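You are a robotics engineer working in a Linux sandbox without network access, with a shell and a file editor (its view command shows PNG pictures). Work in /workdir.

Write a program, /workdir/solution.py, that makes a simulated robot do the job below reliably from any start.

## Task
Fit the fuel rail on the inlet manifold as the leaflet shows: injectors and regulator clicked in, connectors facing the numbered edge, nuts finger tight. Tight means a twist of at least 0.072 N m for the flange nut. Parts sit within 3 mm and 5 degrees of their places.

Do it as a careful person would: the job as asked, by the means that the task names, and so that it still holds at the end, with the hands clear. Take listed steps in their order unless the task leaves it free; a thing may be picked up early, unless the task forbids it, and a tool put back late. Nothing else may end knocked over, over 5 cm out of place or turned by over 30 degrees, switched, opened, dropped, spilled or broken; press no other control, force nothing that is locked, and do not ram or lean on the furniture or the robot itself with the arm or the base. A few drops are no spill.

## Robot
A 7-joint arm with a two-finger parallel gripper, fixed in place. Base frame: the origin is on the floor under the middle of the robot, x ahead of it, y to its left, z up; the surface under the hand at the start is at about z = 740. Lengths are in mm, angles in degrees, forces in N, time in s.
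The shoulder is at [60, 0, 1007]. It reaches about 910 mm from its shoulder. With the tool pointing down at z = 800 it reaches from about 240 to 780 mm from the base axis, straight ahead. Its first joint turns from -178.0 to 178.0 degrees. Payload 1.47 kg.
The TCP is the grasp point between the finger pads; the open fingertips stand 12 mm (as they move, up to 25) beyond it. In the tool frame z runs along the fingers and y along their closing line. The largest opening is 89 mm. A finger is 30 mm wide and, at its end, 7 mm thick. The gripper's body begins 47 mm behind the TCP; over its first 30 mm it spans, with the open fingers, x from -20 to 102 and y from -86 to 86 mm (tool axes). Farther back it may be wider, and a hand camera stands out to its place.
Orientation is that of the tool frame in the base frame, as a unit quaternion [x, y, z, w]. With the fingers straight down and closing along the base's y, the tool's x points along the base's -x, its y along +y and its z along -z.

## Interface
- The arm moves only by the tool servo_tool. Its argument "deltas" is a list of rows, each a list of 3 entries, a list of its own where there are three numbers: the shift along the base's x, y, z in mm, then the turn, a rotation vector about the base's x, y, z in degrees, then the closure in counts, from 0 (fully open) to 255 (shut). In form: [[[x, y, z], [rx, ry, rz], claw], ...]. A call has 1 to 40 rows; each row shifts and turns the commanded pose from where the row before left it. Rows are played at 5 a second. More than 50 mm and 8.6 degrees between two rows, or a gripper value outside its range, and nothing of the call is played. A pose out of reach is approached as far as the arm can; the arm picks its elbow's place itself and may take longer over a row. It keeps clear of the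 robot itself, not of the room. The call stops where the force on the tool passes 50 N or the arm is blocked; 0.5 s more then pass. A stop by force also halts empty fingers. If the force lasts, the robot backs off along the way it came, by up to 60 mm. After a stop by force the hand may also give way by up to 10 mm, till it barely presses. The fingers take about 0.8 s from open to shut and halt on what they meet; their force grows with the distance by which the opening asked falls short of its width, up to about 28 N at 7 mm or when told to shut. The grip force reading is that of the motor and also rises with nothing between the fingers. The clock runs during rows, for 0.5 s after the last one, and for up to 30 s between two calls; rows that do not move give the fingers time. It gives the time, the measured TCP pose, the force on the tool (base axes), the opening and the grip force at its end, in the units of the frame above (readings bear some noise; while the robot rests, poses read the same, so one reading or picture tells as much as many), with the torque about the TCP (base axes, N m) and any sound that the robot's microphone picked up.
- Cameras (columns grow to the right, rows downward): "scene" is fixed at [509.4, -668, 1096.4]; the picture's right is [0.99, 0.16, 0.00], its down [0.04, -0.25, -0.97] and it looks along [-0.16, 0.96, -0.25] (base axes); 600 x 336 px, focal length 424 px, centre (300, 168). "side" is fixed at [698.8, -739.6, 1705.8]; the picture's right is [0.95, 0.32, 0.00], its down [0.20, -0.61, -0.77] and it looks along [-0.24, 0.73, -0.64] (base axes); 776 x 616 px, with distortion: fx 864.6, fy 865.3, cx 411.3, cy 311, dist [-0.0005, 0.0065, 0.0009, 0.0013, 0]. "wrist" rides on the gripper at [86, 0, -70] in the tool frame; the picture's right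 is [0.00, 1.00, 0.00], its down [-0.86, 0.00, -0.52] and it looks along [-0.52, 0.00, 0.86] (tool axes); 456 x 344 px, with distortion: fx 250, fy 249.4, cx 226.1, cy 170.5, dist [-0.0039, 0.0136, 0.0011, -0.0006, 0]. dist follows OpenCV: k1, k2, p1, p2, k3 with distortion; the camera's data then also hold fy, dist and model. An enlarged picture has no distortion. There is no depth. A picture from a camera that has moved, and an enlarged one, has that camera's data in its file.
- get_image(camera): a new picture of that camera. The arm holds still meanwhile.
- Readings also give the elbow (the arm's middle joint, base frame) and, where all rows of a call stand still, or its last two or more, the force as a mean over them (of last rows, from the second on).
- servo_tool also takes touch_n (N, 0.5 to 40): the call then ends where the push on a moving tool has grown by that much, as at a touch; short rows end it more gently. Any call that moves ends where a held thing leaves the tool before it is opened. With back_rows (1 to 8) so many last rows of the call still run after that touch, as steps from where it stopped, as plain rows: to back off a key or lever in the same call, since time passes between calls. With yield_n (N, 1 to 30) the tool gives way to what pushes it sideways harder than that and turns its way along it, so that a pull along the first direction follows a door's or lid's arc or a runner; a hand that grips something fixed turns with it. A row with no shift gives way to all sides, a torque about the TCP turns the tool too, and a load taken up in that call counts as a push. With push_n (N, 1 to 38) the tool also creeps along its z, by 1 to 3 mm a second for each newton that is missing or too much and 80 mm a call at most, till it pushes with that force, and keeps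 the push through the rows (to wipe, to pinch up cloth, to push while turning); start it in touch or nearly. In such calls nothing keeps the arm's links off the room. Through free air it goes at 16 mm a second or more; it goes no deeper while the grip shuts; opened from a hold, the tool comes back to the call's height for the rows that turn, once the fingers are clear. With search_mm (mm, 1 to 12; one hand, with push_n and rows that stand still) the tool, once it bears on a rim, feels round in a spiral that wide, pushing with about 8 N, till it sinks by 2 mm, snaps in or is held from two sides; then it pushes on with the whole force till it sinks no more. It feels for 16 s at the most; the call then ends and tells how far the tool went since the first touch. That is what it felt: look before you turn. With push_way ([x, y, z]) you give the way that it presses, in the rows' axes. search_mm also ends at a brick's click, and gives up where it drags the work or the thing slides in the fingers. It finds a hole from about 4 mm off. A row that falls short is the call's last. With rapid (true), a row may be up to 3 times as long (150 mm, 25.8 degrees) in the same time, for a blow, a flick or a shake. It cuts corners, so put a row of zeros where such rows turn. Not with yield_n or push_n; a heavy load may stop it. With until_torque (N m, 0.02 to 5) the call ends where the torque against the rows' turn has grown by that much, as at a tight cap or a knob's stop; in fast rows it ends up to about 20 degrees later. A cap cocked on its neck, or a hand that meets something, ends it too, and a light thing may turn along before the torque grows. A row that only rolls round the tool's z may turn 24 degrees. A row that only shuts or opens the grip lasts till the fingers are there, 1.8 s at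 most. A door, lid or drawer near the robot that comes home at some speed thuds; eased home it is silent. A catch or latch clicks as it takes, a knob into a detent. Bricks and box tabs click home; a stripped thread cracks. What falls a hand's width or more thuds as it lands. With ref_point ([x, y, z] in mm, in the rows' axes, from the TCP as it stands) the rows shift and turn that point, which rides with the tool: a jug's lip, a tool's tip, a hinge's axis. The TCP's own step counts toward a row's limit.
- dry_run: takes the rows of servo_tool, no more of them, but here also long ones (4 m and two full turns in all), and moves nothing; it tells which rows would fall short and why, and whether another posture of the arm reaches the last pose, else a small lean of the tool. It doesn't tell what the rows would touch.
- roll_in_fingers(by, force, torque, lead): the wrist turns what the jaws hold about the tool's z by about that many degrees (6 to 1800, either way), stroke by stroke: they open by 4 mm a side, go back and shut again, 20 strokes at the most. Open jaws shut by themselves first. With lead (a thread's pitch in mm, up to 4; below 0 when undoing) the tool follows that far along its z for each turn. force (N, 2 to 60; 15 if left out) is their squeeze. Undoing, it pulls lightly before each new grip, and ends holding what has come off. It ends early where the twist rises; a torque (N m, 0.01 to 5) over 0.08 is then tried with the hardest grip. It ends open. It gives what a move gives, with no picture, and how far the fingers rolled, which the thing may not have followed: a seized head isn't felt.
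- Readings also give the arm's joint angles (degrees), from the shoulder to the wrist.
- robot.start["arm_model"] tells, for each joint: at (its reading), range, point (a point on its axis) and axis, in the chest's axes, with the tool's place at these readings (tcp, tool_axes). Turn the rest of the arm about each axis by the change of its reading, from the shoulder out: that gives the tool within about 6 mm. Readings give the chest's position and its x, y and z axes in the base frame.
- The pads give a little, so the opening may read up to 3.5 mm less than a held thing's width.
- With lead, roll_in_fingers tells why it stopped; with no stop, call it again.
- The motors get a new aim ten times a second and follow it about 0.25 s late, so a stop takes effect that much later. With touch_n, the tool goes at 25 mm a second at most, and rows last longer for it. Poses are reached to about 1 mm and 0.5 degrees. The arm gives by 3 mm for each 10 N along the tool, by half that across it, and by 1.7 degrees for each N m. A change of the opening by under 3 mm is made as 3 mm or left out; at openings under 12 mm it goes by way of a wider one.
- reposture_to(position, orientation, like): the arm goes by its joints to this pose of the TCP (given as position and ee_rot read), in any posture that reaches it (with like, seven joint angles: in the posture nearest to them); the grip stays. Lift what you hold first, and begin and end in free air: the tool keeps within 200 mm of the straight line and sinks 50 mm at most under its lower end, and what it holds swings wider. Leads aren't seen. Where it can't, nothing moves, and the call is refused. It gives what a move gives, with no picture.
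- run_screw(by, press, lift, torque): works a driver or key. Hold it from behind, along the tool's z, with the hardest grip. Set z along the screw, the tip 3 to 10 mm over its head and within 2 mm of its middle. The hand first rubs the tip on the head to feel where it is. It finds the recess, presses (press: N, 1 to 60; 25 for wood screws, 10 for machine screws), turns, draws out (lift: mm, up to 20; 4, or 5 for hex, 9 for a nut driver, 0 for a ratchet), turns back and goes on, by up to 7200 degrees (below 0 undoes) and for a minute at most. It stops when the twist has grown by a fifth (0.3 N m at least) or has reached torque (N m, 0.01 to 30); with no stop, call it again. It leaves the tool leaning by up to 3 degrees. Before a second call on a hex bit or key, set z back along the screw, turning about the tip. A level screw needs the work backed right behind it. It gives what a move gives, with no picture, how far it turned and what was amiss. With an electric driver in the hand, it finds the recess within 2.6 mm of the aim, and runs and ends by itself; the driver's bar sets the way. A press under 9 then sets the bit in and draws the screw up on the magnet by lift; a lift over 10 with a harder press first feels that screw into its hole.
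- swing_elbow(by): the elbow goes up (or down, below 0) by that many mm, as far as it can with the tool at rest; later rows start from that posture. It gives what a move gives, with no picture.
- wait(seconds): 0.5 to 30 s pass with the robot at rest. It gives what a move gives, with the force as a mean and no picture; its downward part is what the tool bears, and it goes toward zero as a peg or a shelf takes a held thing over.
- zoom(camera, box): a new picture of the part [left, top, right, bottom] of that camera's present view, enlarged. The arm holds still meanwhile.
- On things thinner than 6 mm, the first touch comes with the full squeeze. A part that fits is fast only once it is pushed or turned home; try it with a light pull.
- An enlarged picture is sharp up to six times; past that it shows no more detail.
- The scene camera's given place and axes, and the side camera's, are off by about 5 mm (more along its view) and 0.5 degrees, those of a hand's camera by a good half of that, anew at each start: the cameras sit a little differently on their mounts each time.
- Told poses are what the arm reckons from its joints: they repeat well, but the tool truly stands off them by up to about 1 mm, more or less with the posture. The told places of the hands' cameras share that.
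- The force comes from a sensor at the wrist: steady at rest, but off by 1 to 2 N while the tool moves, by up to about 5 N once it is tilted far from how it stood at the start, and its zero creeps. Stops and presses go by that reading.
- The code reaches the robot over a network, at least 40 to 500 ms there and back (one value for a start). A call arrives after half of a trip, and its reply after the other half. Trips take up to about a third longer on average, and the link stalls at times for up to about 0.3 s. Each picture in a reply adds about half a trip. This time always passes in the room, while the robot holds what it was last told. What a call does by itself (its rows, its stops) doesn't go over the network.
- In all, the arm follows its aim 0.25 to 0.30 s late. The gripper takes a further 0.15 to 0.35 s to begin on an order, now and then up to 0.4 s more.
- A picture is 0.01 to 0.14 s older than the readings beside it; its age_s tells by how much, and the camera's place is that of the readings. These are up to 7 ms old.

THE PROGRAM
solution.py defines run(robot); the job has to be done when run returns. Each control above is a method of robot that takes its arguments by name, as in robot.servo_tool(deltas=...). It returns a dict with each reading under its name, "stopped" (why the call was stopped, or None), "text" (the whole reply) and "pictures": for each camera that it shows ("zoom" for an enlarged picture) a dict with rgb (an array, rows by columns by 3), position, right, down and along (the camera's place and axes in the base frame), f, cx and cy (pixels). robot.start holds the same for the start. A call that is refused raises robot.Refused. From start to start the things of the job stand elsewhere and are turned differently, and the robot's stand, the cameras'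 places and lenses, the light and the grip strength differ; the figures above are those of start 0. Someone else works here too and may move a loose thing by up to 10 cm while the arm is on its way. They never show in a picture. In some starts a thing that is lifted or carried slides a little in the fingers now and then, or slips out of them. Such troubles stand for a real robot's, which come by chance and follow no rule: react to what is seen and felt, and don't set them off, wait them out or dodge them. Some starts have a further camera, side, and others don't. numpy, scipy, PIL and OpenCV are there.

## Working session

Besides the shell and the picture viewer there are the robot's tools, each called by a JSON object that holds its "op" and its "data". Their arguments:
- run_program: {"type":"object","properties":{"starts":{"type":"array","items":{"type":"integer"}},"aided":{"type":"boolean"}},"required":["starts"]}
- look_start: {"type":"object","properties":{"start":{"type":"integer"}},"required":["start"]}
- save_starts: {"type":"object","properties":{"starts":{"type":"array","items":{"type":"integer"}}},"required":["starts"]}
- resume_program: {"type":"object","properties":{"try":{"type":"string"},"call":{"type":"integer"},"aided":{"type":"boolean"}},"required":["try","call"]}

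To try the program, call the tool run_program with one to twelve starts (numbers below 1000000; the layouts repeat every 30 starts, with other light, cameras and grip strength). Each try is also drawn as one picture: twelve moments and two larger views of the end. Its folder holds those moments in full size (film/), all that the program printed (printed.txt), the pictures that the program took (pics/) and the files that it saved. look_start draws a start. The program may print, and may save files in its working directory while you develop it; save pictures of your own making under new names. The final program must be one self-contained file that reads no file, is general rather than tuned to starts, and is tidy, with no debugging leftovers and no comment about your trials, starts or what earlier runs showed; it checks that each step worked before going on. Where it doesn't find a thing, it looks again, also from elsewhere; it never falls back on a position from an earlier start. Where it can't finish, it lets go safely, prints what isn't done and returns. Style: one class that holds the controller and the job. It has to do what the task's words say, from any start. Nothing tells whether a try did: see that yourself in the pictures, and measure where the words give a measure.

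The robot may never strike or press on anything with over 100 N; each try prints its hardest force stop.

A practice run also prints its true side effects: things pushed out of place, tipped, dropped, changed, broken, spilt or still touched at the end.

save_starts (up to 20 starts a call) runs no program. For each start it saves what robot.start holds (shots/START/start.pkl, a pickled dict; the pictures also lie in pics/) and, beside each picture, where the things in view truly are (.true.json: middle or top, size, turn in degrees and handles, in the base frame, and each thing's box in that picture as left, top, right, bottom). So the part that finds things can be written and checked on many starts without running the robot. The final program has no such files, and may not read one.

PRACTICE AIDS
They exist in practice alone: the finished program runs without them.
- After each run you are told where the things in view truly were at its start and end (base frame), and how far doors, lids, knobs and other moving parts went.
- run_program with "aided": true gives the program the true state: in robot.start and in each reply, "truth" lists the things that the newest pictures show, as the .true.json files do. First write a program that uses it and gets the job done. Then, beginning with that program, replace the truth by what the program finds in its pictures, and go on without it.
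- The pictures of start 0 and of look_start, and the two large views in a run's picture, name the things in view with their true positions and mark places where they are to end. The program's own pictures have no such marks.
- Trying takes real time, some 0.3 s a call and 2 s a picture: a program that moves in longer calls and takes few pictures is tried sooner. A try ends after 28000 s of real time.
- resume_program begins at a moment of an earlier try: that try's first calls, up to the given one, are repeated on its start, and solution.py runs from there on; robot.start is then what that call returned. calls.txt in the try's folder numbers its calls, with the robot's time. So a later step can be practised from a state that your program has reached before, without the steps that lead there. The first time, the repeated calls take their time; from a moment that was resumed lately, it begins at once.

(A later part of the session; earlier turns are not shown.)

```bash
cd /workdir && sed -n 420,850p job.py
```

```text
    spokes = turn(z=np.arange(0, 360, 15))[:, :3, 0]
    top, around = middle(item) + 5.5 * spokes, item.pose[:3, 3] + 19 * spokes
    return np.median([sample(view.maps['light'], view, top).mean() / (1 + np.median(sample(view.maps['light'], view, around)))
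                      for view in views if sample(view.open, view, top).mean() > 0.5] or [1])


def ring(view, centre, radius, reach, sign=1):
    """The centre of a level circle near a point, or None. sign: 1 if it is darker inside, else -1."""
    step = 0.15
    grid = level_grid(centre, radius + reach + 1.5, step)
    light = view.maps['light']
    image = cv2.GaussianBlur(np.log(sample(light, view, grid) + 10), (0, 0), 1.2)
    slopes = np.gradient(image)[::-1]
    strength = np.hypot(*slopes)
    offsets = level_grid(np.zeros(3), radius + 1, step)
    band = np.exp(-0.5 * ((norm(offsets, axis=2) - radius) / 0.3) ** 2)
    kernels = np.float32(unit(offsets) * band[..., None] / band.sum())
    votes = sign * sum(cv2.matchTemplate(np.float32(slopes[i] / (strength + np.percentile(strength, 90) + 1e-6)),
                                         kernels[..., i].copy(), cv2.TM_CCORR) for i in (0, 1))
    row, column = np.array(np.unravel_index(votes.argmax(), votes.shape)) + len(offsets) // 2
    centre = grid[row, column]
    spokes = turn(z=np.arange(0, 360, 4))[:, :3, 0]
    design = np.column_stack([spokes[:, :2], np.ones(len(spokes))])
    steps = np.linspace(-0.9, 0.9, 45)
    for _ in range(2):
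        profile = sample(light, view, centre + spokes[:, None] * (radius + steps)[:, None])
        rise = np.maximum(sign * np.gradient(profile, axis=1), 0)
        rise = np.maximum(rise - rise.max(1, keepdims=True) / 2, 0) + 1e-9
        edges = rise @ steps / rise.sum(1)
        weights = np.ones(len(edges))
        for _ in range(8):
            answer = np.linalg.lstsq(design * weights[:, None], edges * weights, rcond=None)[0]
            errors = edges - design @ answer
            weights = 1 / np.sqrt(1 + (errors / 0.08) ** 2)
        centre, radius = centre + [answer[0], answer[1], 0], radius + answer[2]
    whole = sample(view.seen, view, centre + spokes * radius).mean() > 0.7
    return centre if whole and votes.max() > 0.2 and np.median(abs(errors)) < 0.15 else None


class FuelRailJob:
    """The controller and the job. A step that goes wrong raises RuntimeError and is tried again."""

    def __init__(self, robot):
        self.robot = robot
        self.arm = {key: np.array(value, float) for key, value in robot.start['arm_model'].items()}
        self.chest = np.array(robot.start['chest position'])
        self.shoulder = self.chest + self.arm['point'][0]
        self.lens = robot.start['pictures']['wrist']
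        self.mount = np.eye(4)
        self.table = self.bench = self.manifold = self.held = self.parked = None
        self.things, self.mirages, self.heard = [], [], []
        self.claw = 0
        self.note(robot.start)

    # ------------------------------------------------------------ the arm and its room

    def note(self, reply):
        self.reply = reply
        self.tool = shift(*reply['position'])
        self.tool[:3, :3] = Rotation.from_quat(reply['ee_rot']).as_matrix()
        self.gap = reply['finger_gap']
        if reply.get('heard'):
            self.heard.append(str(reply['heard']))
        if self.held and (abs(self.gap - self.held.width) > 2.5 or 'left the tool' in str(reply['stopped'])):
            kind, self.held.width = self.held.kind, self.gap
            raise RuntimeError(f'the {kind} slipped')
        return reply['stopped']

    def bearing(self, point):
        return heading(point - self.shoulder)

    def polar(self, bearing, radius, height):
        """The shift to a point given around the arm's first joint."""
        angle = np.radians(bearing)
        return shift(self.shoulder[0] + radius * np.cos(angle), self.shoulder[1] + radius * np.sin(angle), height)

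    def forward(self, joints):
        """Tool poses, joint points and joint axes for rows of joint angles."""
        link = np.tile(shift(*self.chest), (len(joints), 1, 1))
        points, axes = [], []
        for angles, point, axis in zip((joints - self.arm['at']).T, self.arm['point'], unit(self.arm['axis'])):
            points.append(apply(link, point))
            axes.append(link[:, :3, :3] @ axis)
            link = link @ shift(*point) @ turn(*np.outer(axis, angles)) @ shift(*-point)
        return link @ frame(*self.arm['tool_axes'], self.arm['tcp']), np.stack(points, 1), np.stack(axes, 1)

    def solve(self, poses):
        """Joint angles with the elbow up, and how strained they are (infinite out of reach)."""
        joints = np.tile([0.0, 20, 0, 105, 0, 60, 0], (len(poses), 1))
        joints[:, 0] = self.bearing(poses[:, :3, 3])
        yaws = heading(np.stack([poses[:, 0, 0] - poses[:, 1, 1], poses[:, 1, 0] + poses[:, 0, 1]], -1))
        joints[:, 6] = wrap(joints[:, 0] - yaws)
        for step in range(24):
            tools, points, axes = self.forward(joints)
            error = np.hstack([(poses - tools)[:, :3, 3] / 300, np.radians(spin(tools, poses))])
            columns = np.concatenate([np.cross(axes, tools[:, None, :3, 3] - points) / 300, axes], 2)
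            jacobian = np.swapaxes(columns, 1, 2)
            change = np.zeros_like(joints)
            change[:, 2] = -0.4 * np.radians(joints[:, 2]) * (step < 17)
            wanted = error[..., None] - jacobian @ change[..., None]
            change += (columns @ np.linalg.solve(jacobian @ columns + 1e-3 * np.eye(6), wanted))[..., 0]
            joints += np.degrees(change / np.maximum(1, abs(change).max(1, keepdims=True) / 0.35))
        joints[:, 6] = wrap(joints[:, 6])
        elbow, roll, wrist, twist = joints[:, 3], abs(joints[:, 4]), joints[:, 5], abs(joints[:, 6])
        strain = 6 * (ramp(elbow, 135, 160) + ramp(elbow, 35, 15) + ramp(wrist, 45, 20) + ramp(roll, 60, 120))
        strain += 4 * ramp(twist, 130, 165) + twist / 90
        fine = (norm(error, axis=1) < 0.004) & (15 < elbow) & (elbow < 160) & (20 < wrist) & (wrist < 150)
        return joints, np.where(fine & (roll < 120) & (twist < 165), strain, np.inf)

    def room(self, points, radii, things):
        """How far each ball stays from the things, up to 30 mm."""
        flat, radii = points.reshape(-1, 3), np.broadcast_to(radii, points.shape[:-1]).ravel()
        room = np.full(len(flat), 30.0)
        for item in things:
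            corners = apply(item.pose, CORNERS[item.kind])
            excess = np.maximum(corners.min(0) - flat, flat - corners.max(0)).max(1)
            near = np.flatnonzero(excess < radii + 30)
            for solid in SHAPES[item.kind] if len(near) else ():
                room[near] = np.minimum(room[near], distance(solid, item.pose, flat[near]) - radii[near])
        return room.reshape(points.shape[:-1])

    def others(self, item):
        return [other for other in self.things if other is not item]

    def clearance(self, poses, gap, things, laden=False):
        """The room left around the hand, and if laden around what it holds, at each pose."""
        balls = hand_balls(gap)
        if laden and self.held:
            load = part_balls(self.held.kind)
            balls = np.vstack([balls, np.column_stack([apply(self.held.grip, load[:, :3]), load[:, 3]])])
        points = apply(poses, balls[:, :3])
        above = points[..., 2] - balls[:, 3] - TABLE + np.where(balls[:, 3] < 6, 8, 0)
        return np.minimum(self.room(points, balls[:, 3], things), above).min(1)

    def arm_clearance(self, joints):
        _, points, _ = self.forward(joints)
        centres = np.swapaxes(np.linspace(points[:, 3], points[:, 4], 6), 0, 1)
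        return np.minimum(self.room(centres, 65, self.things), centres[..., 2] - 65 - TABLE).min(1)

    def rate(self, poses, gap, things, costs=0.0, most=40, laden=False):
        """What each pose costs for tight room and strain. The cheapest are judged, the rest cost infinity."""
        room = self.clearance(poses, gap, things, laden)
        costs = np.where(room > 0.5, costs + 12 * ramp(room, 6, 0.5) + 2 * ramp(room, 20, 6), np.inf)
        order = np.argsort(costs)[:np.isfinite(costs).sum()]
        rated = np.full(len(poses), np.inf)
        for first in range(0, len(order), 100):
            batch = order[first:first + 100]
            joints, strain = self.solve(poses[batch])
            rated[batch] = np.where(self.arm_clearance(joints) > 10, costs[batch] + strain, np.inf)
            if np.isfinite(rated).sum() >= most:
                break
        return rated

    # ------------------------------------------------------------ moving

    def play(self, rows, **options):
        """Plays rows of (shift, turn) and tells why they stopped, if they did."""
        for first in range(0, len(rows), 40):
            deltas = [[np.float64(move).tolist(), np.float64(twist).tolist(), self.claw]
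                      for move, twist in rows[first:first + 40]]
            stopped = self.note(self.robot.servo_tool(deltas=deltas, **options))
            if stopped:
                return stopped
        return None

    def follow(self, path, step=40.0, **options):
        rows, here = [], self.tool
        for goal in path:
            move, twist = (goal - here)[:3, 3], spin(here, goal)
            count = int(max(norm(move) / step, norm(twist) / 8)) + 1
            rows += [(move / count, twist / count)] * count
            here = goal
        return self.play(rows + STILL, **options)

    def set_gap(self, gap):
        self.claw = int(np.clip(round(255 * (1 - gap / FULL_GAP)), 0, 255))
        self.play(STILL)

    def lower(self, depth, force, step=1.0):
        """Goes down until a touch of this force, and tells whether there was one."""
        count = int(np.ceil(abs(depth) / step))
        return self.play([(-UP * depth / count, 0 * UP)] * count + STILL, touch_n=force) is not None

    def rise(self, height):
        stopped = self.follow([shift(z=height) @ self.tool], step=15)
        if stopped:
            raise RuntimeError(f'stopped while rising: {stopped}')

    def route(self, goal):
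        """The shortest clear path to a pose, by way of raised poses where they are needed."""
        ends = []
        for end in (self.tool, goal):
            bearing = self.bearing(end[:3, 3])
            yaw = bearing - np.clip(self.solve(end[None])[0][0, 6], -120, 120)
            ends.append([end] + [shift(z=rise) @ end for rise in (25, 50, 90, 140, 200, 270)]
                        + [self.polar(bearing, 420, z) @ downward(yaw) for z in (920, 1000, 1090)])
        stops = np.array(ends[0] + ends[1])
        joints, strain = self.solve(stops)
        start, finish = 0, len(ends[0])
        strain[[start, finish]] = 0
        gap = max(self.gap, self.held.width if self.held else 0)
        end_room = self.clearance(stops[[start, finish]], gap, self.things, True) - 2
        legs = {}

        def leg(a, b):
            if (a, b) not in legs:
                straight = norm(stops[a, :2, 3] - stops[b, :2, 3]) < 1 and norm(spin(stops[a], stops[b])) < 1
                count = int(max(abs(joints[a] - joints[b]).max() / 3, norm((stops[a] - stops[b])[:3, 3]) / 15)) + 2
                angles = np.linspace(joints[a], joints[b], count)
                path = self.forward(angles)[0]
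                path[:, 2, 3] = np.linspace(stops[a, 2, 3], stops[b, 2, 3], count)
                path[-1] = stops[b]
                needed = np.full(count, 22.0)
                for end, room in zip((start, finish), end_room):
                    away = norm((path - stops[end])[:, :2, 3], axis=1) + abs(spin(path, stops[end])).max(1)
                    needed = np.minimum(needed, room + away / 6)
                clear = (self.clearance(path, gap, self.things, True) >= needed).all()
                clear = clear and self.arm_clearance(angles).min() > 5
                legs[a, b] = None if not clear else path[-1:] if straight else path[::-2][::-1]
            return legs[a, b]

        usable = np.flatnonzero(np.isfinite(strain))
        chains = [(start, a, b, finish) for a in usable[usable < finish] for b in usable[usable >= finish]]
        for chain in sorted(chains, key=lambda c: norm(np.diff(stops[list(c), :3, 3], axis=0), axis=1).sum()):
            steps = [(a, b) for a, b in zip(chain, chain[1:]) if a != b]
            if all(leg(a, b) is not None for a, b in steps):
                return [pose for a, b in steps for pose in leg(a, b)]
        raise RuntimeError('no clear way for the hand')

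    def travel(self, goal):
        stopped = self.follow(self.route(goal))
        if stopped:
            raise RuntimeError(f'stopped on the way: {stopped}')
        if abs(self.reply['joint angles'][2]) > 20:
            self.note(self.robot.swing_elbow(by=150))
        if norm((goal - self.tool)[:3, 3]) > 5 or norm(spin(self.tool, goal)) > 3:
            raise RuntimeError('the arm fell short')

    def unwind(self):
        """Brings the arm to its plain posture, high over the table."""
        bearing = self.bearing(self.tool[:3, 3])
        goal = self.polar(bearing, 450, 1090) @ downward(bearing, 20)
        self.note(self.robot.reposture_to(position=goal[:3, 3].tolist(),
                                          orientation=Rotation.from_matrix(goal[:3, :3]).as_quat().tolist(),
                                          like=self.solve(goal[None])[0][0].tolist()))

    # ------------------------------------------------------------ seeing

    def picture(self, point=None, half=None):
        """A view from the wrist camera, enlarged to half mm around a point if one is given."""
        size = np.array(self.lens['rgb'].shape[1::-1], float)
        centre, extent = size / 2, size / 2
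        if point is not None:
            local = apply(inv(self.tool @ CAMERA), point)
            extent = extent * np.clip(self.lens['f'] * half / local[2] / extent[1], 1 / 6, 1)
            centre = local[:2] / local[2] * self.lens['f'] + [self.lens['cx'], self.lens['cy']]
            centre = np.clip(centre, extent, size - extent)
        shot = self.robot.zoom(camera='wrist', box=[*map(float, centre - extent), *map(float, centre + extent)])
        return self.develop(shot['pictures']['zoom'], self.tool, self.gap)

    def develop(self, picture, tool, gap):
        """A view: the picture's colour maps, its camera and where the hand doesn't cover it."""
        told = frame(picture['right'], picture['down'], picture['along'], picture['position'])
        view = Record(rgb=picture['rgb'], told=told, pose=told @ self.mount, f=picture['f'],
                      centre=np.array([picture['cx'], picture['cy']]),
                      seen=np.ones(picture['rgb'].shape[:2], np.float32))
        balls = hand_balls(gap)
        centres = apply(tool, balls[:, :3])
        depths = apply(inv(view.pose), centres)[:, 2]
        for pixel, depth, radius in zip(project(view, centres), depths, balls[:, 3]):
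            if depth > 40 and radius < 20:
                cv2.circle(view.seen, np.int32(pixel).tolist(), int((radius + 5) * view.f / depth), 0, -1)
        view.open = view.seen
        if self.table is not None:
            view.maps = classify(view.rgb, self.table)
        return view

    def all_of(self, kind, fixed=False):
        return [item for item in self.things if item.kind == kind and item.fixed == fixed]

    def uncovered(self, view, kind):
        """Where in the view a thing of this kind could show, and nothing known could be taken for it."""
        mask = view.seen.copy()
        for item in self.things:
            alike = ('block' in kind and 'block' in item.kind) or (kind in TINY) > (item.kind in TINY)
            for solid in SHAPES[item.kind] if item.fixed or item.kind != kind else ():
                corners = apply(item.pose, solid.corners)
                if alike or (item.fixed and (corners[:, 2].max() > TABLE + 30 or kind == 'leaflet')):
                    paint(mask, project(view, corners), 0)
        return cv2.erode(mask, np.ones((3, 3), np.uint8))

    def find_leaflet(self, views):
        """The leaflet stands behind the manifold, with paper inside its border and none outside."""
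        edge = [(x, 0, 0) for x in range(-200, 201, 25)] + [(x, 0, z) for x in (-210, 210) for z in range(10, 150, 20)]
        inward = np.array([(0, 0, 1) if z == 0 else (-np.sign(x), 0, 0) for x, _, z in edge])
        inner = apply(turn(x=-30), edge + 7 * inward)
        outer = np.where(inward[:, 2:] > 0, np.array(edge) - [0, 9, 0], apply(turn(x=-30), edge - 9 * inward))
        x, y, yaw = np.array(list(product(range(-300, 301, 12), range(120, 381, 8), range(-45, 46, 3)))).T
        poses = self.manifold.pose @ shift(x, y) @ turn(z=yaw)
        scores = np.zeros(len(poses))
        for view in views:
            view.open = self.uncovered(view, 'leaflet')
            signed = (view.maps['paper'] - 0.5) * view.open
            for batch in np.array_split(np.arange(len(poses)), 8):
                inside, outside = (sample(signed, view, apply(poses[batch], points)) for points in (inner, outer))
                scores[batch] += np.minimum(inside, -outside).sum(1) + (inside - outside).sum(1) / 2
        leaflet = thing('leaflet', poses[scores.argmax()], fixed=True)
        return fit(leaflet, views, (20, 20, 0.05, 0.01, 0.01, 10), reach=12, colours=['paper'])

    def in_sight(self, item, views):
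        corners = apply(item.pose, CORNERS[item.kind])
        return np.max([sample(view.seen, view, corners) for view in views], axis=0).mean() > 0.9

    def search(self, kind, views, centre, half):
        """The things of a kind that the views show within a square, the likeliest first."""
        look = LOOKS[kind]
        step = float(np.clip(min(RADIUS[kind] / 10, half / 80), 1, 2.5))
        margin = int(2 * RADIUS[kind] / step) + 14
        grid = level_grid(np.array([centre[0], centre[1], TABLE + look.height]), half, step)
        for view in views:
            view.open = self.uncovered(view, kind)
        maps = mosaic(views, [view.open for view in views], look.colours, grid)
        maps = {colour: np.pad(values, margin) for colour, values in maps.items()}
        main = maps[look.colours[0]]
        origin = grid[0, 0] - [margin * step, margin * step, look.height]
        poses = [turn(z=yaw) @ resting(kind, rest) for rest in look.rests for yaw in look.yaws]
        stencils = [stencil(kind, pose, step) for pose in poses]
        size = len(stencils[0][look.colours[0]]) // 2
        blur = min(RADIUS[kind] / 4, 20) / step
        seeds = cv2.GaussianBlur(main, (0, 0), blur) - cv2.blur(main, (int(10 * blur) | 1,) * 2)
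        if self.bench is not None:
            on_bench = np.zeros_like(main)
            paint(on_bench, (self.bench - origin[:2]) / step, 1)
            seeds *= on_bench
        found = []
        for _ in range(look.tries):
            row, column = np.unravel_index(seeds.argmax(), seeds.shape)
            if seeds.max() < 0.15:
                break
            top, left = max(row - margin, 0), max(column - margin, 0)
            window = np.s_[top:row + margin + 1, left:column + margin + 1]
            guesses = []
            for group in np.split(np.arange(len(poses)), len(look.rests)):
                matches = [cv2.minMaxLoc(sum(cv2.matchTemplate(maps[colour][window], weights, cv2.TM_CCORR)
                                             for colour, weights in stencils[i].items())) for i in group]
                best = np.argmax([match[1] for match in matches])
                _, score, _, (x, y) = matches[best]
                if score > 0.25:
                    item = thing(kind, shift(*origin + step * np.array([left + x + size, top + y + size, 0])) @ poses[group[best]])
                    item.match = score
                    guesses.append(fit(item, views, self.slack(kind, half), reach=np.clip(RADIUS[kind] / 8, 4, 20)))
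            if guesses:
                item = max(guesses, key=lambda guess: evidence(guess, views))
                item.shade = shade(item, views)
                found.append(item)
                for solid, image in product(SHAPES[kind], (main, seeds)):
                    paint(image, (apply(item.pose, solid.corners) - origin)[:, :2] / step, 0)
            cv2.circle(seeds, (int(column), int(row)), int(3 * blur), 0, -1)
            if guesses and item.match > 0.6 and look.count == 1:
                break
        return sorted(found, key=lambda item: -item.match)

    @staticmethod
    def slack(kind, half):
        if kind in ('injector', 'regulator'):
            return (10, 10, 3, 20, 20, 20) if half < 200 else (10, 10, 0.5, 3, 3, 20)
        return (20, 20, 0.05, 0.01, 0.01, 10)

    def outline_bench(self, views, centre):
        """The outline of the table, as the hull of the large patches of its colour."""
        grid = level_grid(np.array([centre[0], centre[1], TABLE]), 900, 4)
        bare = mosaic(views, [view.seen for view in views], ['table'], grid)['table']
        patches = cv2.morphologyEx(np.uint8(bare > 0.5), cv2.MORPH_OPEN, np.ones((3, 3), np.uint8))
        _, labels, stats, _ = cv2.connectedComponentsWithStats(patches)
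        large = np.uint8((stats[labels, cv2.CC_STAT_AREA] > 600) & (labels > 0))
        self.bench = cv2.convexHull(np.float32(grid[cv2.dilate(large, np.ones((13, 13), np.uint8)) > 0][:, :2]))[:, 0]

    def scan(self, views, centre, half, kinds):
        """Brings the list of loose things up to date with what the views show."""
        for kind in kinds:
            found = [item for item in self.search(kind, views, centre, half) if self.believable(item, views)]
            kept = [old for old in self.all_of(kind)
                    if not (self.in_sight(old, views) and abs(middle(old) - centre)[:2].max() < half - RADIUS[kind])
                    and all(norm(middle(old) - middle(item)) > RADIUS[kind] / 2 + 5 for item in found)]
            loose = LOOKS[kind].count - len(self.all_of(kind, fixed=True)) + (2 if kind in ('nut', 'spacer') else 0)
            self.things = [item for item in self.things if item.kind != kind or item.fixed] + (found + kept)[:loose]

    def believable(self, item, views):
        if item.kind in ('nut', 'spacer'):
            if (item.shade < 0.72) != (item.kind == 'spacer'):
                return False
            if any(kind == item.kind and norm(middle(item) - point) < 8 for kind, point in self.mirages):
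                return False
        return item.match > 0.35 and item.score > 0.3 and self.in_sight(item, views)

    def look(self, point, half, attitude=None, sides=(0,), skip=None):
        """Enlarged views of a point from nearly above, if possible with the tool turned to this attitude.

        sides: for each view, the angle by which the camera stands to the side.
        """
        bearing = self.bearing(point)
        attitudes = [downward(bearing + yaw, lean) for yaw in range(-135, 136, 45) for lean in (0, 15, 30)]
        costs = [12 + norm(spin(self.tool, pose)) / 30 for pose in attitudes]
        if attitude is not None:
            attitudes.append(frame(*attitude[:3, :3].T))
            costs.append(0)
        choices = list(product(range(len(attitudes)), (10, 17, 25, 32), (135, 160, 200, 250, 320)))
        index, angle, span = (np.array(column) for column in zip(*choices))
        turned = np.array(attitudes)[index]
        spread = np.degrees(np.arctan(0.7 * half / span))
        costs = np.array(costs)[index] + span / 40 + 40 * ramp(31 - angle + spread, 32, 42)
        costs += 20 * ramp(angle + spread, 42, 52)
        stations = []
        for side in sides:
            rays = unit(np.stack([-np.tan(np.radians(angle)), 0 * angle + np.tan(np.radians(side)), 1 + 0 * angle], 1))
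            rays = (turned[:, :3, :3] @ rays[..., None])[..., 0]
            stations.append(shift(*(point - rays * span[:, None]).T) @ turned @ shift(*-CAMERA[:3, 3]))
            sightline = point - rays[:, None] * np.arange(30, 135, 15)[:, None]
            costs += 20 * ramp(self.room(sightline, 0, self.others(skip)).min(1), half / 3, 0)
            costs += (np.degrees(np.arccos(-rays[:, 2])) / 10) ** 2 / len(sides)
            costs += np.where(self.clearance(stations[-1], self.gap, self.things, True) > 12, 0, np.inf)
        for poses in stations:
            costs = self.rate(poses, self.gap, self.things, costs, most=10)
        if not np.isfinite(costs.min()):
            raise RuntimeError('no place to look from')
        views = []
        for pose in sorted((poses[costs.argmin()] for poses in stations), key=lambda p: norm(p - self.tool)):
            self.travel(pose)
            views.append(self.picture(point, half))
        return views
```

```bash
cd /workdir && sed -n 850,1275p job.py
```

```text
    def find_ring(self, point, radius, attitude=None, sign=1, reach=6):
        view, = self.look(point, radius + reach + 6, attitude)
        centre = ring(view, point, radius, reach, sign)
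        if centre is None:
            raise RuntimeError('a hole or a stud is not where it was expected')
        return centre

    def find_manifold(self):
        """Sweeps the camera round, first toward the front, until the blue plate is in sight."""
        start = self.bearing(self.tool[:3, 3])
        views = []
        for swing in (0, 35, 70, -35, 105, -70, 140):
            bearing = start - np.copysign(1, start) * swing
            self.travel(self.polar(bearing, 460, 1085) @ downward(bearing, 28))
            views.append(self.picture())
            self.table = table_colour([view.rgb for view in views])
            for view in views:
                view.maps = classify(view.rgb, self.table)
            for item in self.search('manifold', views, self.shoulder, 850):
                facing = item.pose[:3, 1] @ unit(item.pose[:3, 3] - self.shoulder)
                if item.match > 0.45 and facing > 0.4:
                    item.fixed = True
                    self.manifold, self.things = item, [item]
                    return
        raise RuntimeError('the manifold is not in sight')

    def calibrate(self):
        """Finds how the camera sits on the hand, and the manifold's place, from its bosses and studs."""
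        views = []
        for x, yaws in ((-70, (0, 100, 200)), (70, (160, 60, -20))):
            for yaw in yaws:
                self.travel(self.manifold.pose @ shift(x, -15, 215) @ downward(yaw))
                views.append(self.picture())
        first = self.manifold.pose

        def poses(values):
            return shift(*values[:3]) @ turn(*values[3:6]), first @ shift(*values[6:9]) @ turn(z=values[9])

        def misses(values):
            mount, manifold = poses(values)
            pairs = [(apply(inv(told @ mount) @ manifold, mark), ray) for told, mark, ray in sightings]
            return np.concatenate([(local - ray * local[2])[:2] for local, ray in pairs]
                                  + [values / [20, 20, 20, 2, 2, 2, 50, 50, 3, 20]])

        values = np.zeros(10)
        for reach, marks in ((12, [(b, 7.5, 1) for b in BOSSES]),
                             (2, [(b, 7.5, 1) for b in BOSSES] + [(s, 3, -1) for s in STUDS])):
            sightings = []
            for view, (mark, radius, sign) in product(views, marks):
                centre = ring(view, apply(self.manifold.pose, mark), radius, reach, sign)
                if centre is not None:
                    local = apply(inv(view.pose), centre)
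                    sightings.append((view.told, mark, local / local[2]))
            if len(sightings) < 8:
                raise RuntimeError('the bosses are not in sight')
            result = least_squares(misses, values, loss='soft_l1', f_scale=0.3)
            values = result.x
            self.mount, self.manifold.pose = poses(values)
            for view in views:
                view.pose = view.told @ self.mount
        if np.median(abs(result.fun)) > 0.6:
            raise RuntimeError('the bosses do not match the manifold')

    def survey(self, swing=0):
        """Looks over the whole table and lists all that lies on it."""
        centre = self.manifold.pose[:3, 3]
        stations = [(side, 580, 1060, 31) for side in (-48, -16, 16, 48)] + [(side, 390, 1060, 24) for side in (42, 0, -42)]
        mirror = 1 if wrap(self.bearing(self.tool[:3, 3]) - self.bearing(centre)) < 0 else -1
        views = []
        for side, radius, height, lean in stations:
            bearing = self.bearing(centre) + mirror * side + swing
            self.travel(self.polar(bearing, radius, height) @ downward(bearing, lean))
            views.append(self.picture())
        self.outline_bench(views, centre)
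        self.things = [item for item in self.things if item.fixed and item.kind != 'leaflet']
        self.things.append(self.find_leaflet(views))
        self.scan(views, centre, 750, list(LOOKS)[1:])

    def examine(self, part, attitude):
        """Measures a part closely from two sides. Returns it, or None if it isn't there."""
        if part.kind == 'rail':
            views = [self.look(apply(part.pose, tab), 60, attitude, skip=part)[0] for tab in TABS]
            views[0].open, views[1].open = views[0].seen, views[1].seen
            fit(part, views, (10, 10, 0.3, 0.3, 0.3, 5))
            holes = [ring(view, apply(part.pose, tab), 5.15, 3) for view, tab in zip(views, TABS)]
            if holes[0] is None or holes[1] is None:
                return None
            part.pose = shift(*(holes[0] + holes[1]) / 2) @ turn(z=heading(holes[1] - holes[0])) @ shift(*-np.mean(TABS, 0))
            return part
        centre = middle(part)
        views = self.look(centre, RADIUS[part.kind] + 16, attitude, (-15, 15), part)
        if part.fixed:
            for view in views:
                view.open = view.seen
            colours = LOOKS[part.kind].colours[:1]
            fit(part, views, (5, 5, 0.05, 0.01, 0.01, 20), colours=colours)
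            return part if fit(part, views, (5, 5, 2, 0.01, 0.01, 20), 2.5, colours=colours, sharp=True).score > 0.6 else None
        found = [item for item in self.search(part.kind, views, centre, RADIUS[part.kind] + 25)
                 if self.believable(item, views) and norm(middle(item) - centre) < 20]
        if not found:
            return None
        part.pose = min(found, key=lambda item: norm(middle(item) - centre)).pose
        if part.kind not in TINY:
            settle(part, views)
        return part

    # ------------------------------------------------------------ planning grips

    def grips(self, part, upright=False):
        """Ways to take a part, the best first. upright: only with the tool along its axis."""
        choices = []
        for point, directions, width, cost in PINCHES[part.kind]:
            centre = apply(part.pose, point)
            tools, costs = [], []
            for closing in np.array(directions) @ part.pose[:3, :3].T:
                if abs(closing[2]) > (0.5 if len(directions) == 2 else 0.14):
                    continue
                down = unit(closing * closing[2] - UP)
                if upright:
                    down = -part.pose[:3, 2]
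                    if abs(down @ closing) > 0.1:
                        continue
                base = frame(np.cross(closing, down), closing, down, centre)
                lean, across, depth = np.array(list(product(
                    [0] if upright else (0, -15, 15, -30, 30, -42, 42, -50, 50, -58, 58),
                    [0] if upright else (0, -5, 5, -9, 9), (3.5, 4.5, 6, 9, 13)))).T
                tools.append(base @ turn(y=lean) @ shift(across, 0, depth - fingertip(width)))
                costs.append(cost + 12 * abs(closing[2]) + abs(lean) / 30 + abs(across) / 10
                             + 8 * ramp(np.minimum(depth, 15 - abs(across)), 7, 3) + depth / 20)
            if not tools:
                continue
            tools, costs = np.concatenate(tools), np.concatenate(costs)
            tips = [(x, y, fingertip(width)) for x in (-14, 14) for y in (-width / 2 - 7, width / 2 + 7)]
            fine = apply(tools, tips)[..., 2].min(1) > TABLE + (2.4 if part.kind == 'nut' else 1.8)
            tools, costs = tools[fine], costs[fine]
            balls = hand_balls(width)
            fine = self.room(apply(tools, balls[:, :3]), balls[:, 3], [part]).min(1) > -1.9
            tools, costs = tools[fine], costs[fine]
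            for spare, extra in ((14, 0), (7, 5)):
                rated = self.rate(tools, min(width + spare, FULL_GAP), self.others(part), costs + extra, most=150)
                choices += [Record(tool=tools[i], centre=centre, width=width, gap=width + spare, cost=rated[i])
                            for i in np.flatnonzero(np.isfinite(rated))]
        return sorted(choices, key=lambda grip: grip.cost)

    def pair(self, part, grips, places, costs=0.0):
        """The best grip with which the part can also be put at one of these places, or None."""
        best, tried = None, []
        for grip in grips:
            if len(tried) == 24 or (best and grip.cost > best.cost - 3):
                break
            if any(norm(spin(grip.tool, other.tool)) < 7 and grip.width == other.width for other in tried):
                continue
            tried.append(grip)
            rated = grip.cost + self.rate(places @ inv(part.pose) @ grip.tool, grip.gap, self.others(part), costs, 10)
            if np.isfinite(rated.min()) and (best is None or rated.min() < best.cost):
                best = Record(part=part, grip=grip, place=places[rated.argmin()], cost=rated.min(), aside=False)
        return best

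    def free_places(self, part):
        """Poses on bare table where the part would be easy to take, and their costs."""
        side, radius, yaw = np.array(list(product(range(-66, 67, 6), range(300, 641, 40), range(0, 360, 30)))).T
        bearing = self.bearing(self.manifold.pose[:3, 3]) + side
        centre = middle(part)
        places = self.polar(bearing, radius, 0) @ turn(z=yaw) @ shift(-centre[0], -centre[1], 0) @ part.pose
        places = shift(z=TABLE - apply(part.pose, CORNERS[part.kind])[:, 2].min()) @ places
        balls = part_balls(part.kind)
        points = apply(places, balls[:, :3])
        edges = unit(np.roll(self.bench, -1, 0) - self.bench)
        inward = np.column_stack([-edges[:, 1], edges[:, 0]])
        inside = (points[..., :2] @ inward.T - (self.bench * inward).sum(1)).min((1, 2)) > 75
        wide = self.room(points, balls[:, 3] + (10 if part.kind == 'rail' else 40), self.others(part)).min(1)
        costs = 20 * ramp(wide, 30, 0) + norm(points.mean(1) - centre, axis=1) / 100 + abs(radius - 480) / 40
        if abs(part.pose[2, 2]) < 0.9:
            costs += 15 * ramp(abs(abs(wrap(heading(places[:, :3, 2]) - bearing)) - 110), 20, 50)
        best = np.argsort(np.where(inside & (wide > 0), costs, np.inf))[:min(150, (inside & (wide > 0)).sum())]
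        return places[best], costs[best]

    def plan_aside(self, part):
        places, costs = self.free_places(part)
        plan = self.pair(part, self.grips(part), places, costs) if len(places) else None
        if plan:
            plan.aside, plan.cost = True, plan.cost / 2 + 45
        return plan

    def plan(self, part, places):
        """How to bring a part to one of the places: at once, or by first laying it aside."""
        plan = self.pair(part, self.grips(part, upright=part.fixed or part.kind in ('spacer', 'nut', 'rail')), places)
        if part.fixed or (plan and plan.cost < 45):
            return plan
        return min(filter(None, (plan, self.plan_aside(part))), key=lambda p: p.cost, default=None)

    # ------------------------------------------------------------ handling

    def take(self, part, grip):
        self.set_gap(grip.gap)
        self.travel(shift(z=40) @ grip.tool)
        self.follow([shift(z=22) @ grip.tool], step=10, touch_n=5)
        self.follow([grip.tool], step=3, touch_n=4)
        if norm((grip.tool - self.tool)[:3, 3]) > 2.5:
            raise RuntimeError(f'the fingers met something beside the {part.kind}')
        self.set_gap(0)
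        if abs(self.gap - grip.width) > 3:
            self.set_gap(grip.gap)
            raise RuntimeError(f'the fingers missed the {part.kind}')
        slip = apply(inv(grip.tool), self.tool[:3, 3]) * [1, 0, 1]
        self.held = Record(kind=part.kind, grip=shift(*-slip) @ inv(grip.tool) @ part.pose, home=part.pose,
                           width=self.gap, opening=grip.gap)
        self.things = self.others(part)
        self.in_hand()

    def tool_for(self, place):
        return place @ inv(self.held.grip)

    def in_hand(self):
        return self.picture(apply(self.tool, (0, 0, 22)), 40)

    def release(self, fixed=False):
        item, opening = thing(self.held.kind, self.tool @ self.held.grip, fixed), self.held.opening
        self.held = None
        self.things.append(item)
        self.set_gap(opening)
        self.rise(45)
        return item

    def put_down(self, place):
        self.travel(shift(z=45) @ self.tool_for(place))
        self.follow([shift(z=-15) @ self.tool_for(place)], step=2.5, touch_n=3)
        return self.release()

    def insert(self, place, depth):
        """Lowers the held part by depth into or onto its place, and feels round where it meets the rim."""
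        goal = self.tool_for(place)
        self.travel(shift(z=depth + 30) @ goal)
        self.in_hand()
        if not self.follow([shift(z=-5) @ goal], step=2.5, touch_n=3):
            raise RuntimeError(f'the {self.held.kind} passed by its place')
        for feel in ({'yield_n': 1.5}, {'search_mm': 5}, {'yield_n': 1.5}, None):
            print('  ins', np.round((self.tool - goal)[:3, 3], 1), np.round(spin(goal, self.tool), 1), self.reply['contact_force'])
            if self.tool[2, 3] < goal[2, 3] + 4:
                return
            if feel:
                self.play(STILL * 14, push_n=6, push_way=[0, 0, -1], **feel)
        raise RuntimeError(f'the {self.held.kind} did not go into its place')

    def fetch(self, kind, places):
        """Picks up a part in a grip that serves for one of the places, and returns that place."""
        for _ in range(6):
            plans = [self.plan(part, places) for part in self.all_of(kind)]
            plan = min(filter(None, plans), key=lambda p: p.cost, default=None)
            if plan is None:
                raise RuntimeError(f'no {kind} can be taken')
            self.set_gap(FULL_GAP)
            part = self.examine(plan.part, plan.grip.tool)
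            if part is None:
                self.mirages.append((kind, middle(plan.part)))
                raise RuntimeError(f'the {kind} is not where it was seen')
            plan = self.plan(part, places)
            if plan is None:
                continue
            print('  plan', round(plan.cost, 1), plan.aside)
            self.take(part, plan.grip)
            self.rise(40)
            if not plan.aside:
                return plan.place
            self.put_down(plan.place)
        raise RuntimeError(f'the {kind} does not come to lie where it can be taken')

    def stand_up(self, kind, depth):
        """Stands a lying part in a hole of its block, so that it can be taken from above."""
        if not self.all_of(kind + ' block'):
            raise RuntimeError(f'the {kind} block is not in sight')
        block, = self.all_of(kind + ' block')
        holes, radius = HOLES[block.kind]
        view, = self.look(middle(block) + 11 * UP, RADIUS[block.kind] * 0.8, skip=block)
        holes = [ring(view, hole, radius, 12) for hole in apply(block.pose, holes)]
        holes = [hole for hole in holes if hole is not None]
        if not holes:
            raise RuntimeError(f'the {block.kind} is not where it was seen')
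        places = np.concatenate([shift(*hole - depth * UP) @ turn(z=np.arange(0, 360, 15)) for hole in holes])
        if kind == 'injector':
            places = places[np.isfinite(self.rate(places @ shift(z=47) @ downward(90), 35, self.things, most=100))]
        place = self.fetch(kind, places)
        self.insert(place, depth)
        self.parked = self.release(fixed=True)
        self.parked.pose = shift(*place[:3, 3]) @ turn(z=heading(self.parked.pose[:3, 0]))

    def retake(self, places):
        """Takes the standing part from above, in a grip that serves for one of the places."""
        part = self.parked
        plan = self.plan(part, places)
        self.set_gap(FULL_GAP)
        if plan and self.examine(part, plan.grip.tool) is None:
            self.things, self.parked = self.others(part), None
            raise RuntimeError(f'the {part.kind} does not stand where it was put')
        plan = self.plan(part, places)
        if plan is None:
            raise RuntimeError(f'the standing {part.kind} cannot be taken')
        self.take(part, plan.grip)
        self.parked = None
        self.rise(35)
        return plan.place

    def press(self, force):
        """Pushes straight down, eases off, and tells whether there was a click."""
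        self.heard.clear()
        z = self.tool.copy()
        self.play(STILL * 20, push_n=force, yield_n=4)
        print('  press', self.heard, np.round((self.tool - z)[:3, 3], 1), np.round(spin(z, self.tool), 1), self.reply['contact_force'], self.reply['moment'])
        self.lower(-12, 5)
        return bool(self.heard)

    def click(self):
        self.press(21)
        z = self.tool.copy()
        print('  pull', self.lower(-6, 5), np.round((self.tool - z)[:3, 3], 1), self.reply['contact_force'])

    def straighten(self, part, seat):
        for _ in range(3):
            self.set_gap(FULL_GAP)
            if self.examine(part, self.tool) is None:
                raise RuntimeError(f'the {part.kind} is not in its place')
            error = spin(part.pose, seat)[2]
            print('  off', np.round((part.pose - seat)[:3, 3], 1), round(error, 1))
            if abs(error) < 2.5:
                return
            self.take(part, self.grips(part, upright=True)[0])
            self.follow([shift(*seat[:3, 3]) @ turn(z=error) @ shift(*-seat[:3, 3]) @ self.tool], until_torque=0.4)
            print('  twist', self.reply['moment'], self.reply['stopped'])
            part = self.release(fixed=True)

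    # ------------------------------------------------------------ the job

    def on_manifold(self, point, yaws=0.0):
        return self.manifold.pose @ shift(*point) @ turn(z=yaws)

    def plug_in(self, kind, seats, depth, radius):
        if self.parked is None:
            self.stand_up(kind, depth)
        seat = self.retake(seats)
        seat[:2, 3] = self.find_ring(seat[:3, 3] + depth * UP, radius, self.tool_for(seat))[:2]
        self.insert(seat, depth)
        self.click()
        part = self.release(fixed=True)
        if kind == 'injector':
            self.straighten(part, seat)

    def fit_injector(self, boss):
        self.plug_in('injector', self.on_manifold(boss - 12.6 * UP)[None], 12.6, 7.5)

    def fit_spacer(self, stud):
        seat = self.fetch('spacer', self.on_manifold([*stud[:2], POST_TOP], np.arange(0, 360, 30)))
        seat[:2, 3] = self.find_ring(apply(self.manifold.pose, stud), 3, self.tool_for(seat), -1, 3)[:2]
        self.insert(seat, stud[2] - POST_TOP)
        self.release(fixed=True)

    def fit_rail(self):
        seat = self.fetch('rail', self.on_manifold([0, 0, POST_TOP + 20 - 26])[None])
        self.insert(seat, 19.5)
        self.click()
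        self.release(fixed=True)

    def fit_nut(self, stud):
        seat = self.fetch('nut', self.on_manifold(stud, np.arange(0, 360, 30)))
        seat[:2, 3] = self.find_ring(apply(self.manifold.pose, stud), 3, self.tool_for(seat), -1, 3)[:2]
        self.travel(shift(z=25) @ self.tool_for(seat))
        self.in_hand()
        self.follow([shift(z=3) @ self.tool_for(seat)], step=5, touch_n=3)
        self.lower(9, 3, step=0.7)
        print('nut at', (self.tool @ self.held.grip - seat)[:3, 3], self.reply['contact_force'])
        self.held = None
        for _ in range(5):
            self.note(self.robot.roll_in_fingers(by=1800, force=15, torque=0.11, lead=1.25))
            print({k: v for k, v in self.reply.items() if k not in ('truth', 'pictures', 'text', 'elbow', 'chest axes', 'chest position')})
            if self.reply['stopped']:
                break
        self.rise(40)

    def fit_regulator(self):
        rail, = self.all_of('rail', fixed=True)
        self.plug_in('regulator', rail.pose @ shift(*SOCKET - 10.5 * UP) @ turn(z=np.arange(0, 360, 15)), 10.5, 7.2)

    def recover(self):
        """Puts down what the hand holds and looks over the table again."""
        self.play(STILL * 3)
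        if self.held and self.gap > 3:
            self.rise(30)
            item = thing(self.held.kind, self.held.home)
            if item.kind in ('injector', 'regulator') and item.pose[2, 2] > 0.9:
                item.pose = turn(*50 * (item.pose @ inv(self.held.grip))[:3, 1]) @ item.pose
            places, costs = self.free_places(item)
            self.put_down(places[self.rate(self.tool_for(places), self.held.opening, self.things, costs).argmin()])
        else:
            self.held = None
            self.set_gap(self.gap + 10)
            self.rise(40)
        self.set_gap(FULL_GAP)
        self.survey()

    def attempt(self, step, *arguments):
        for tries in range(4):
            try:
                if tries:
                    self.recover()
                return step(*arguments)
            except RuntimeError as trouble:
                print(f'Trying again: {trouble}.')
        raise RuntimeError('gave up')

    def run(self):
        self.unwind()
        self.find_manifold()
        self.calibrate()
        self.survey()
        for boss in BOSSES:
            self.attempt(self.fit_injector, boss)
        for stud in STUDS:
            self.attempt(self.fit_spacer, stud)
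        self.attempt(self.fit_rail)
        for stud in STUDS:
            self.attempt(self.fit_nut, stud)
        self.attempt(self.fit_regulator)


def run(robot):
    FuelRailJob(robot).run()
```

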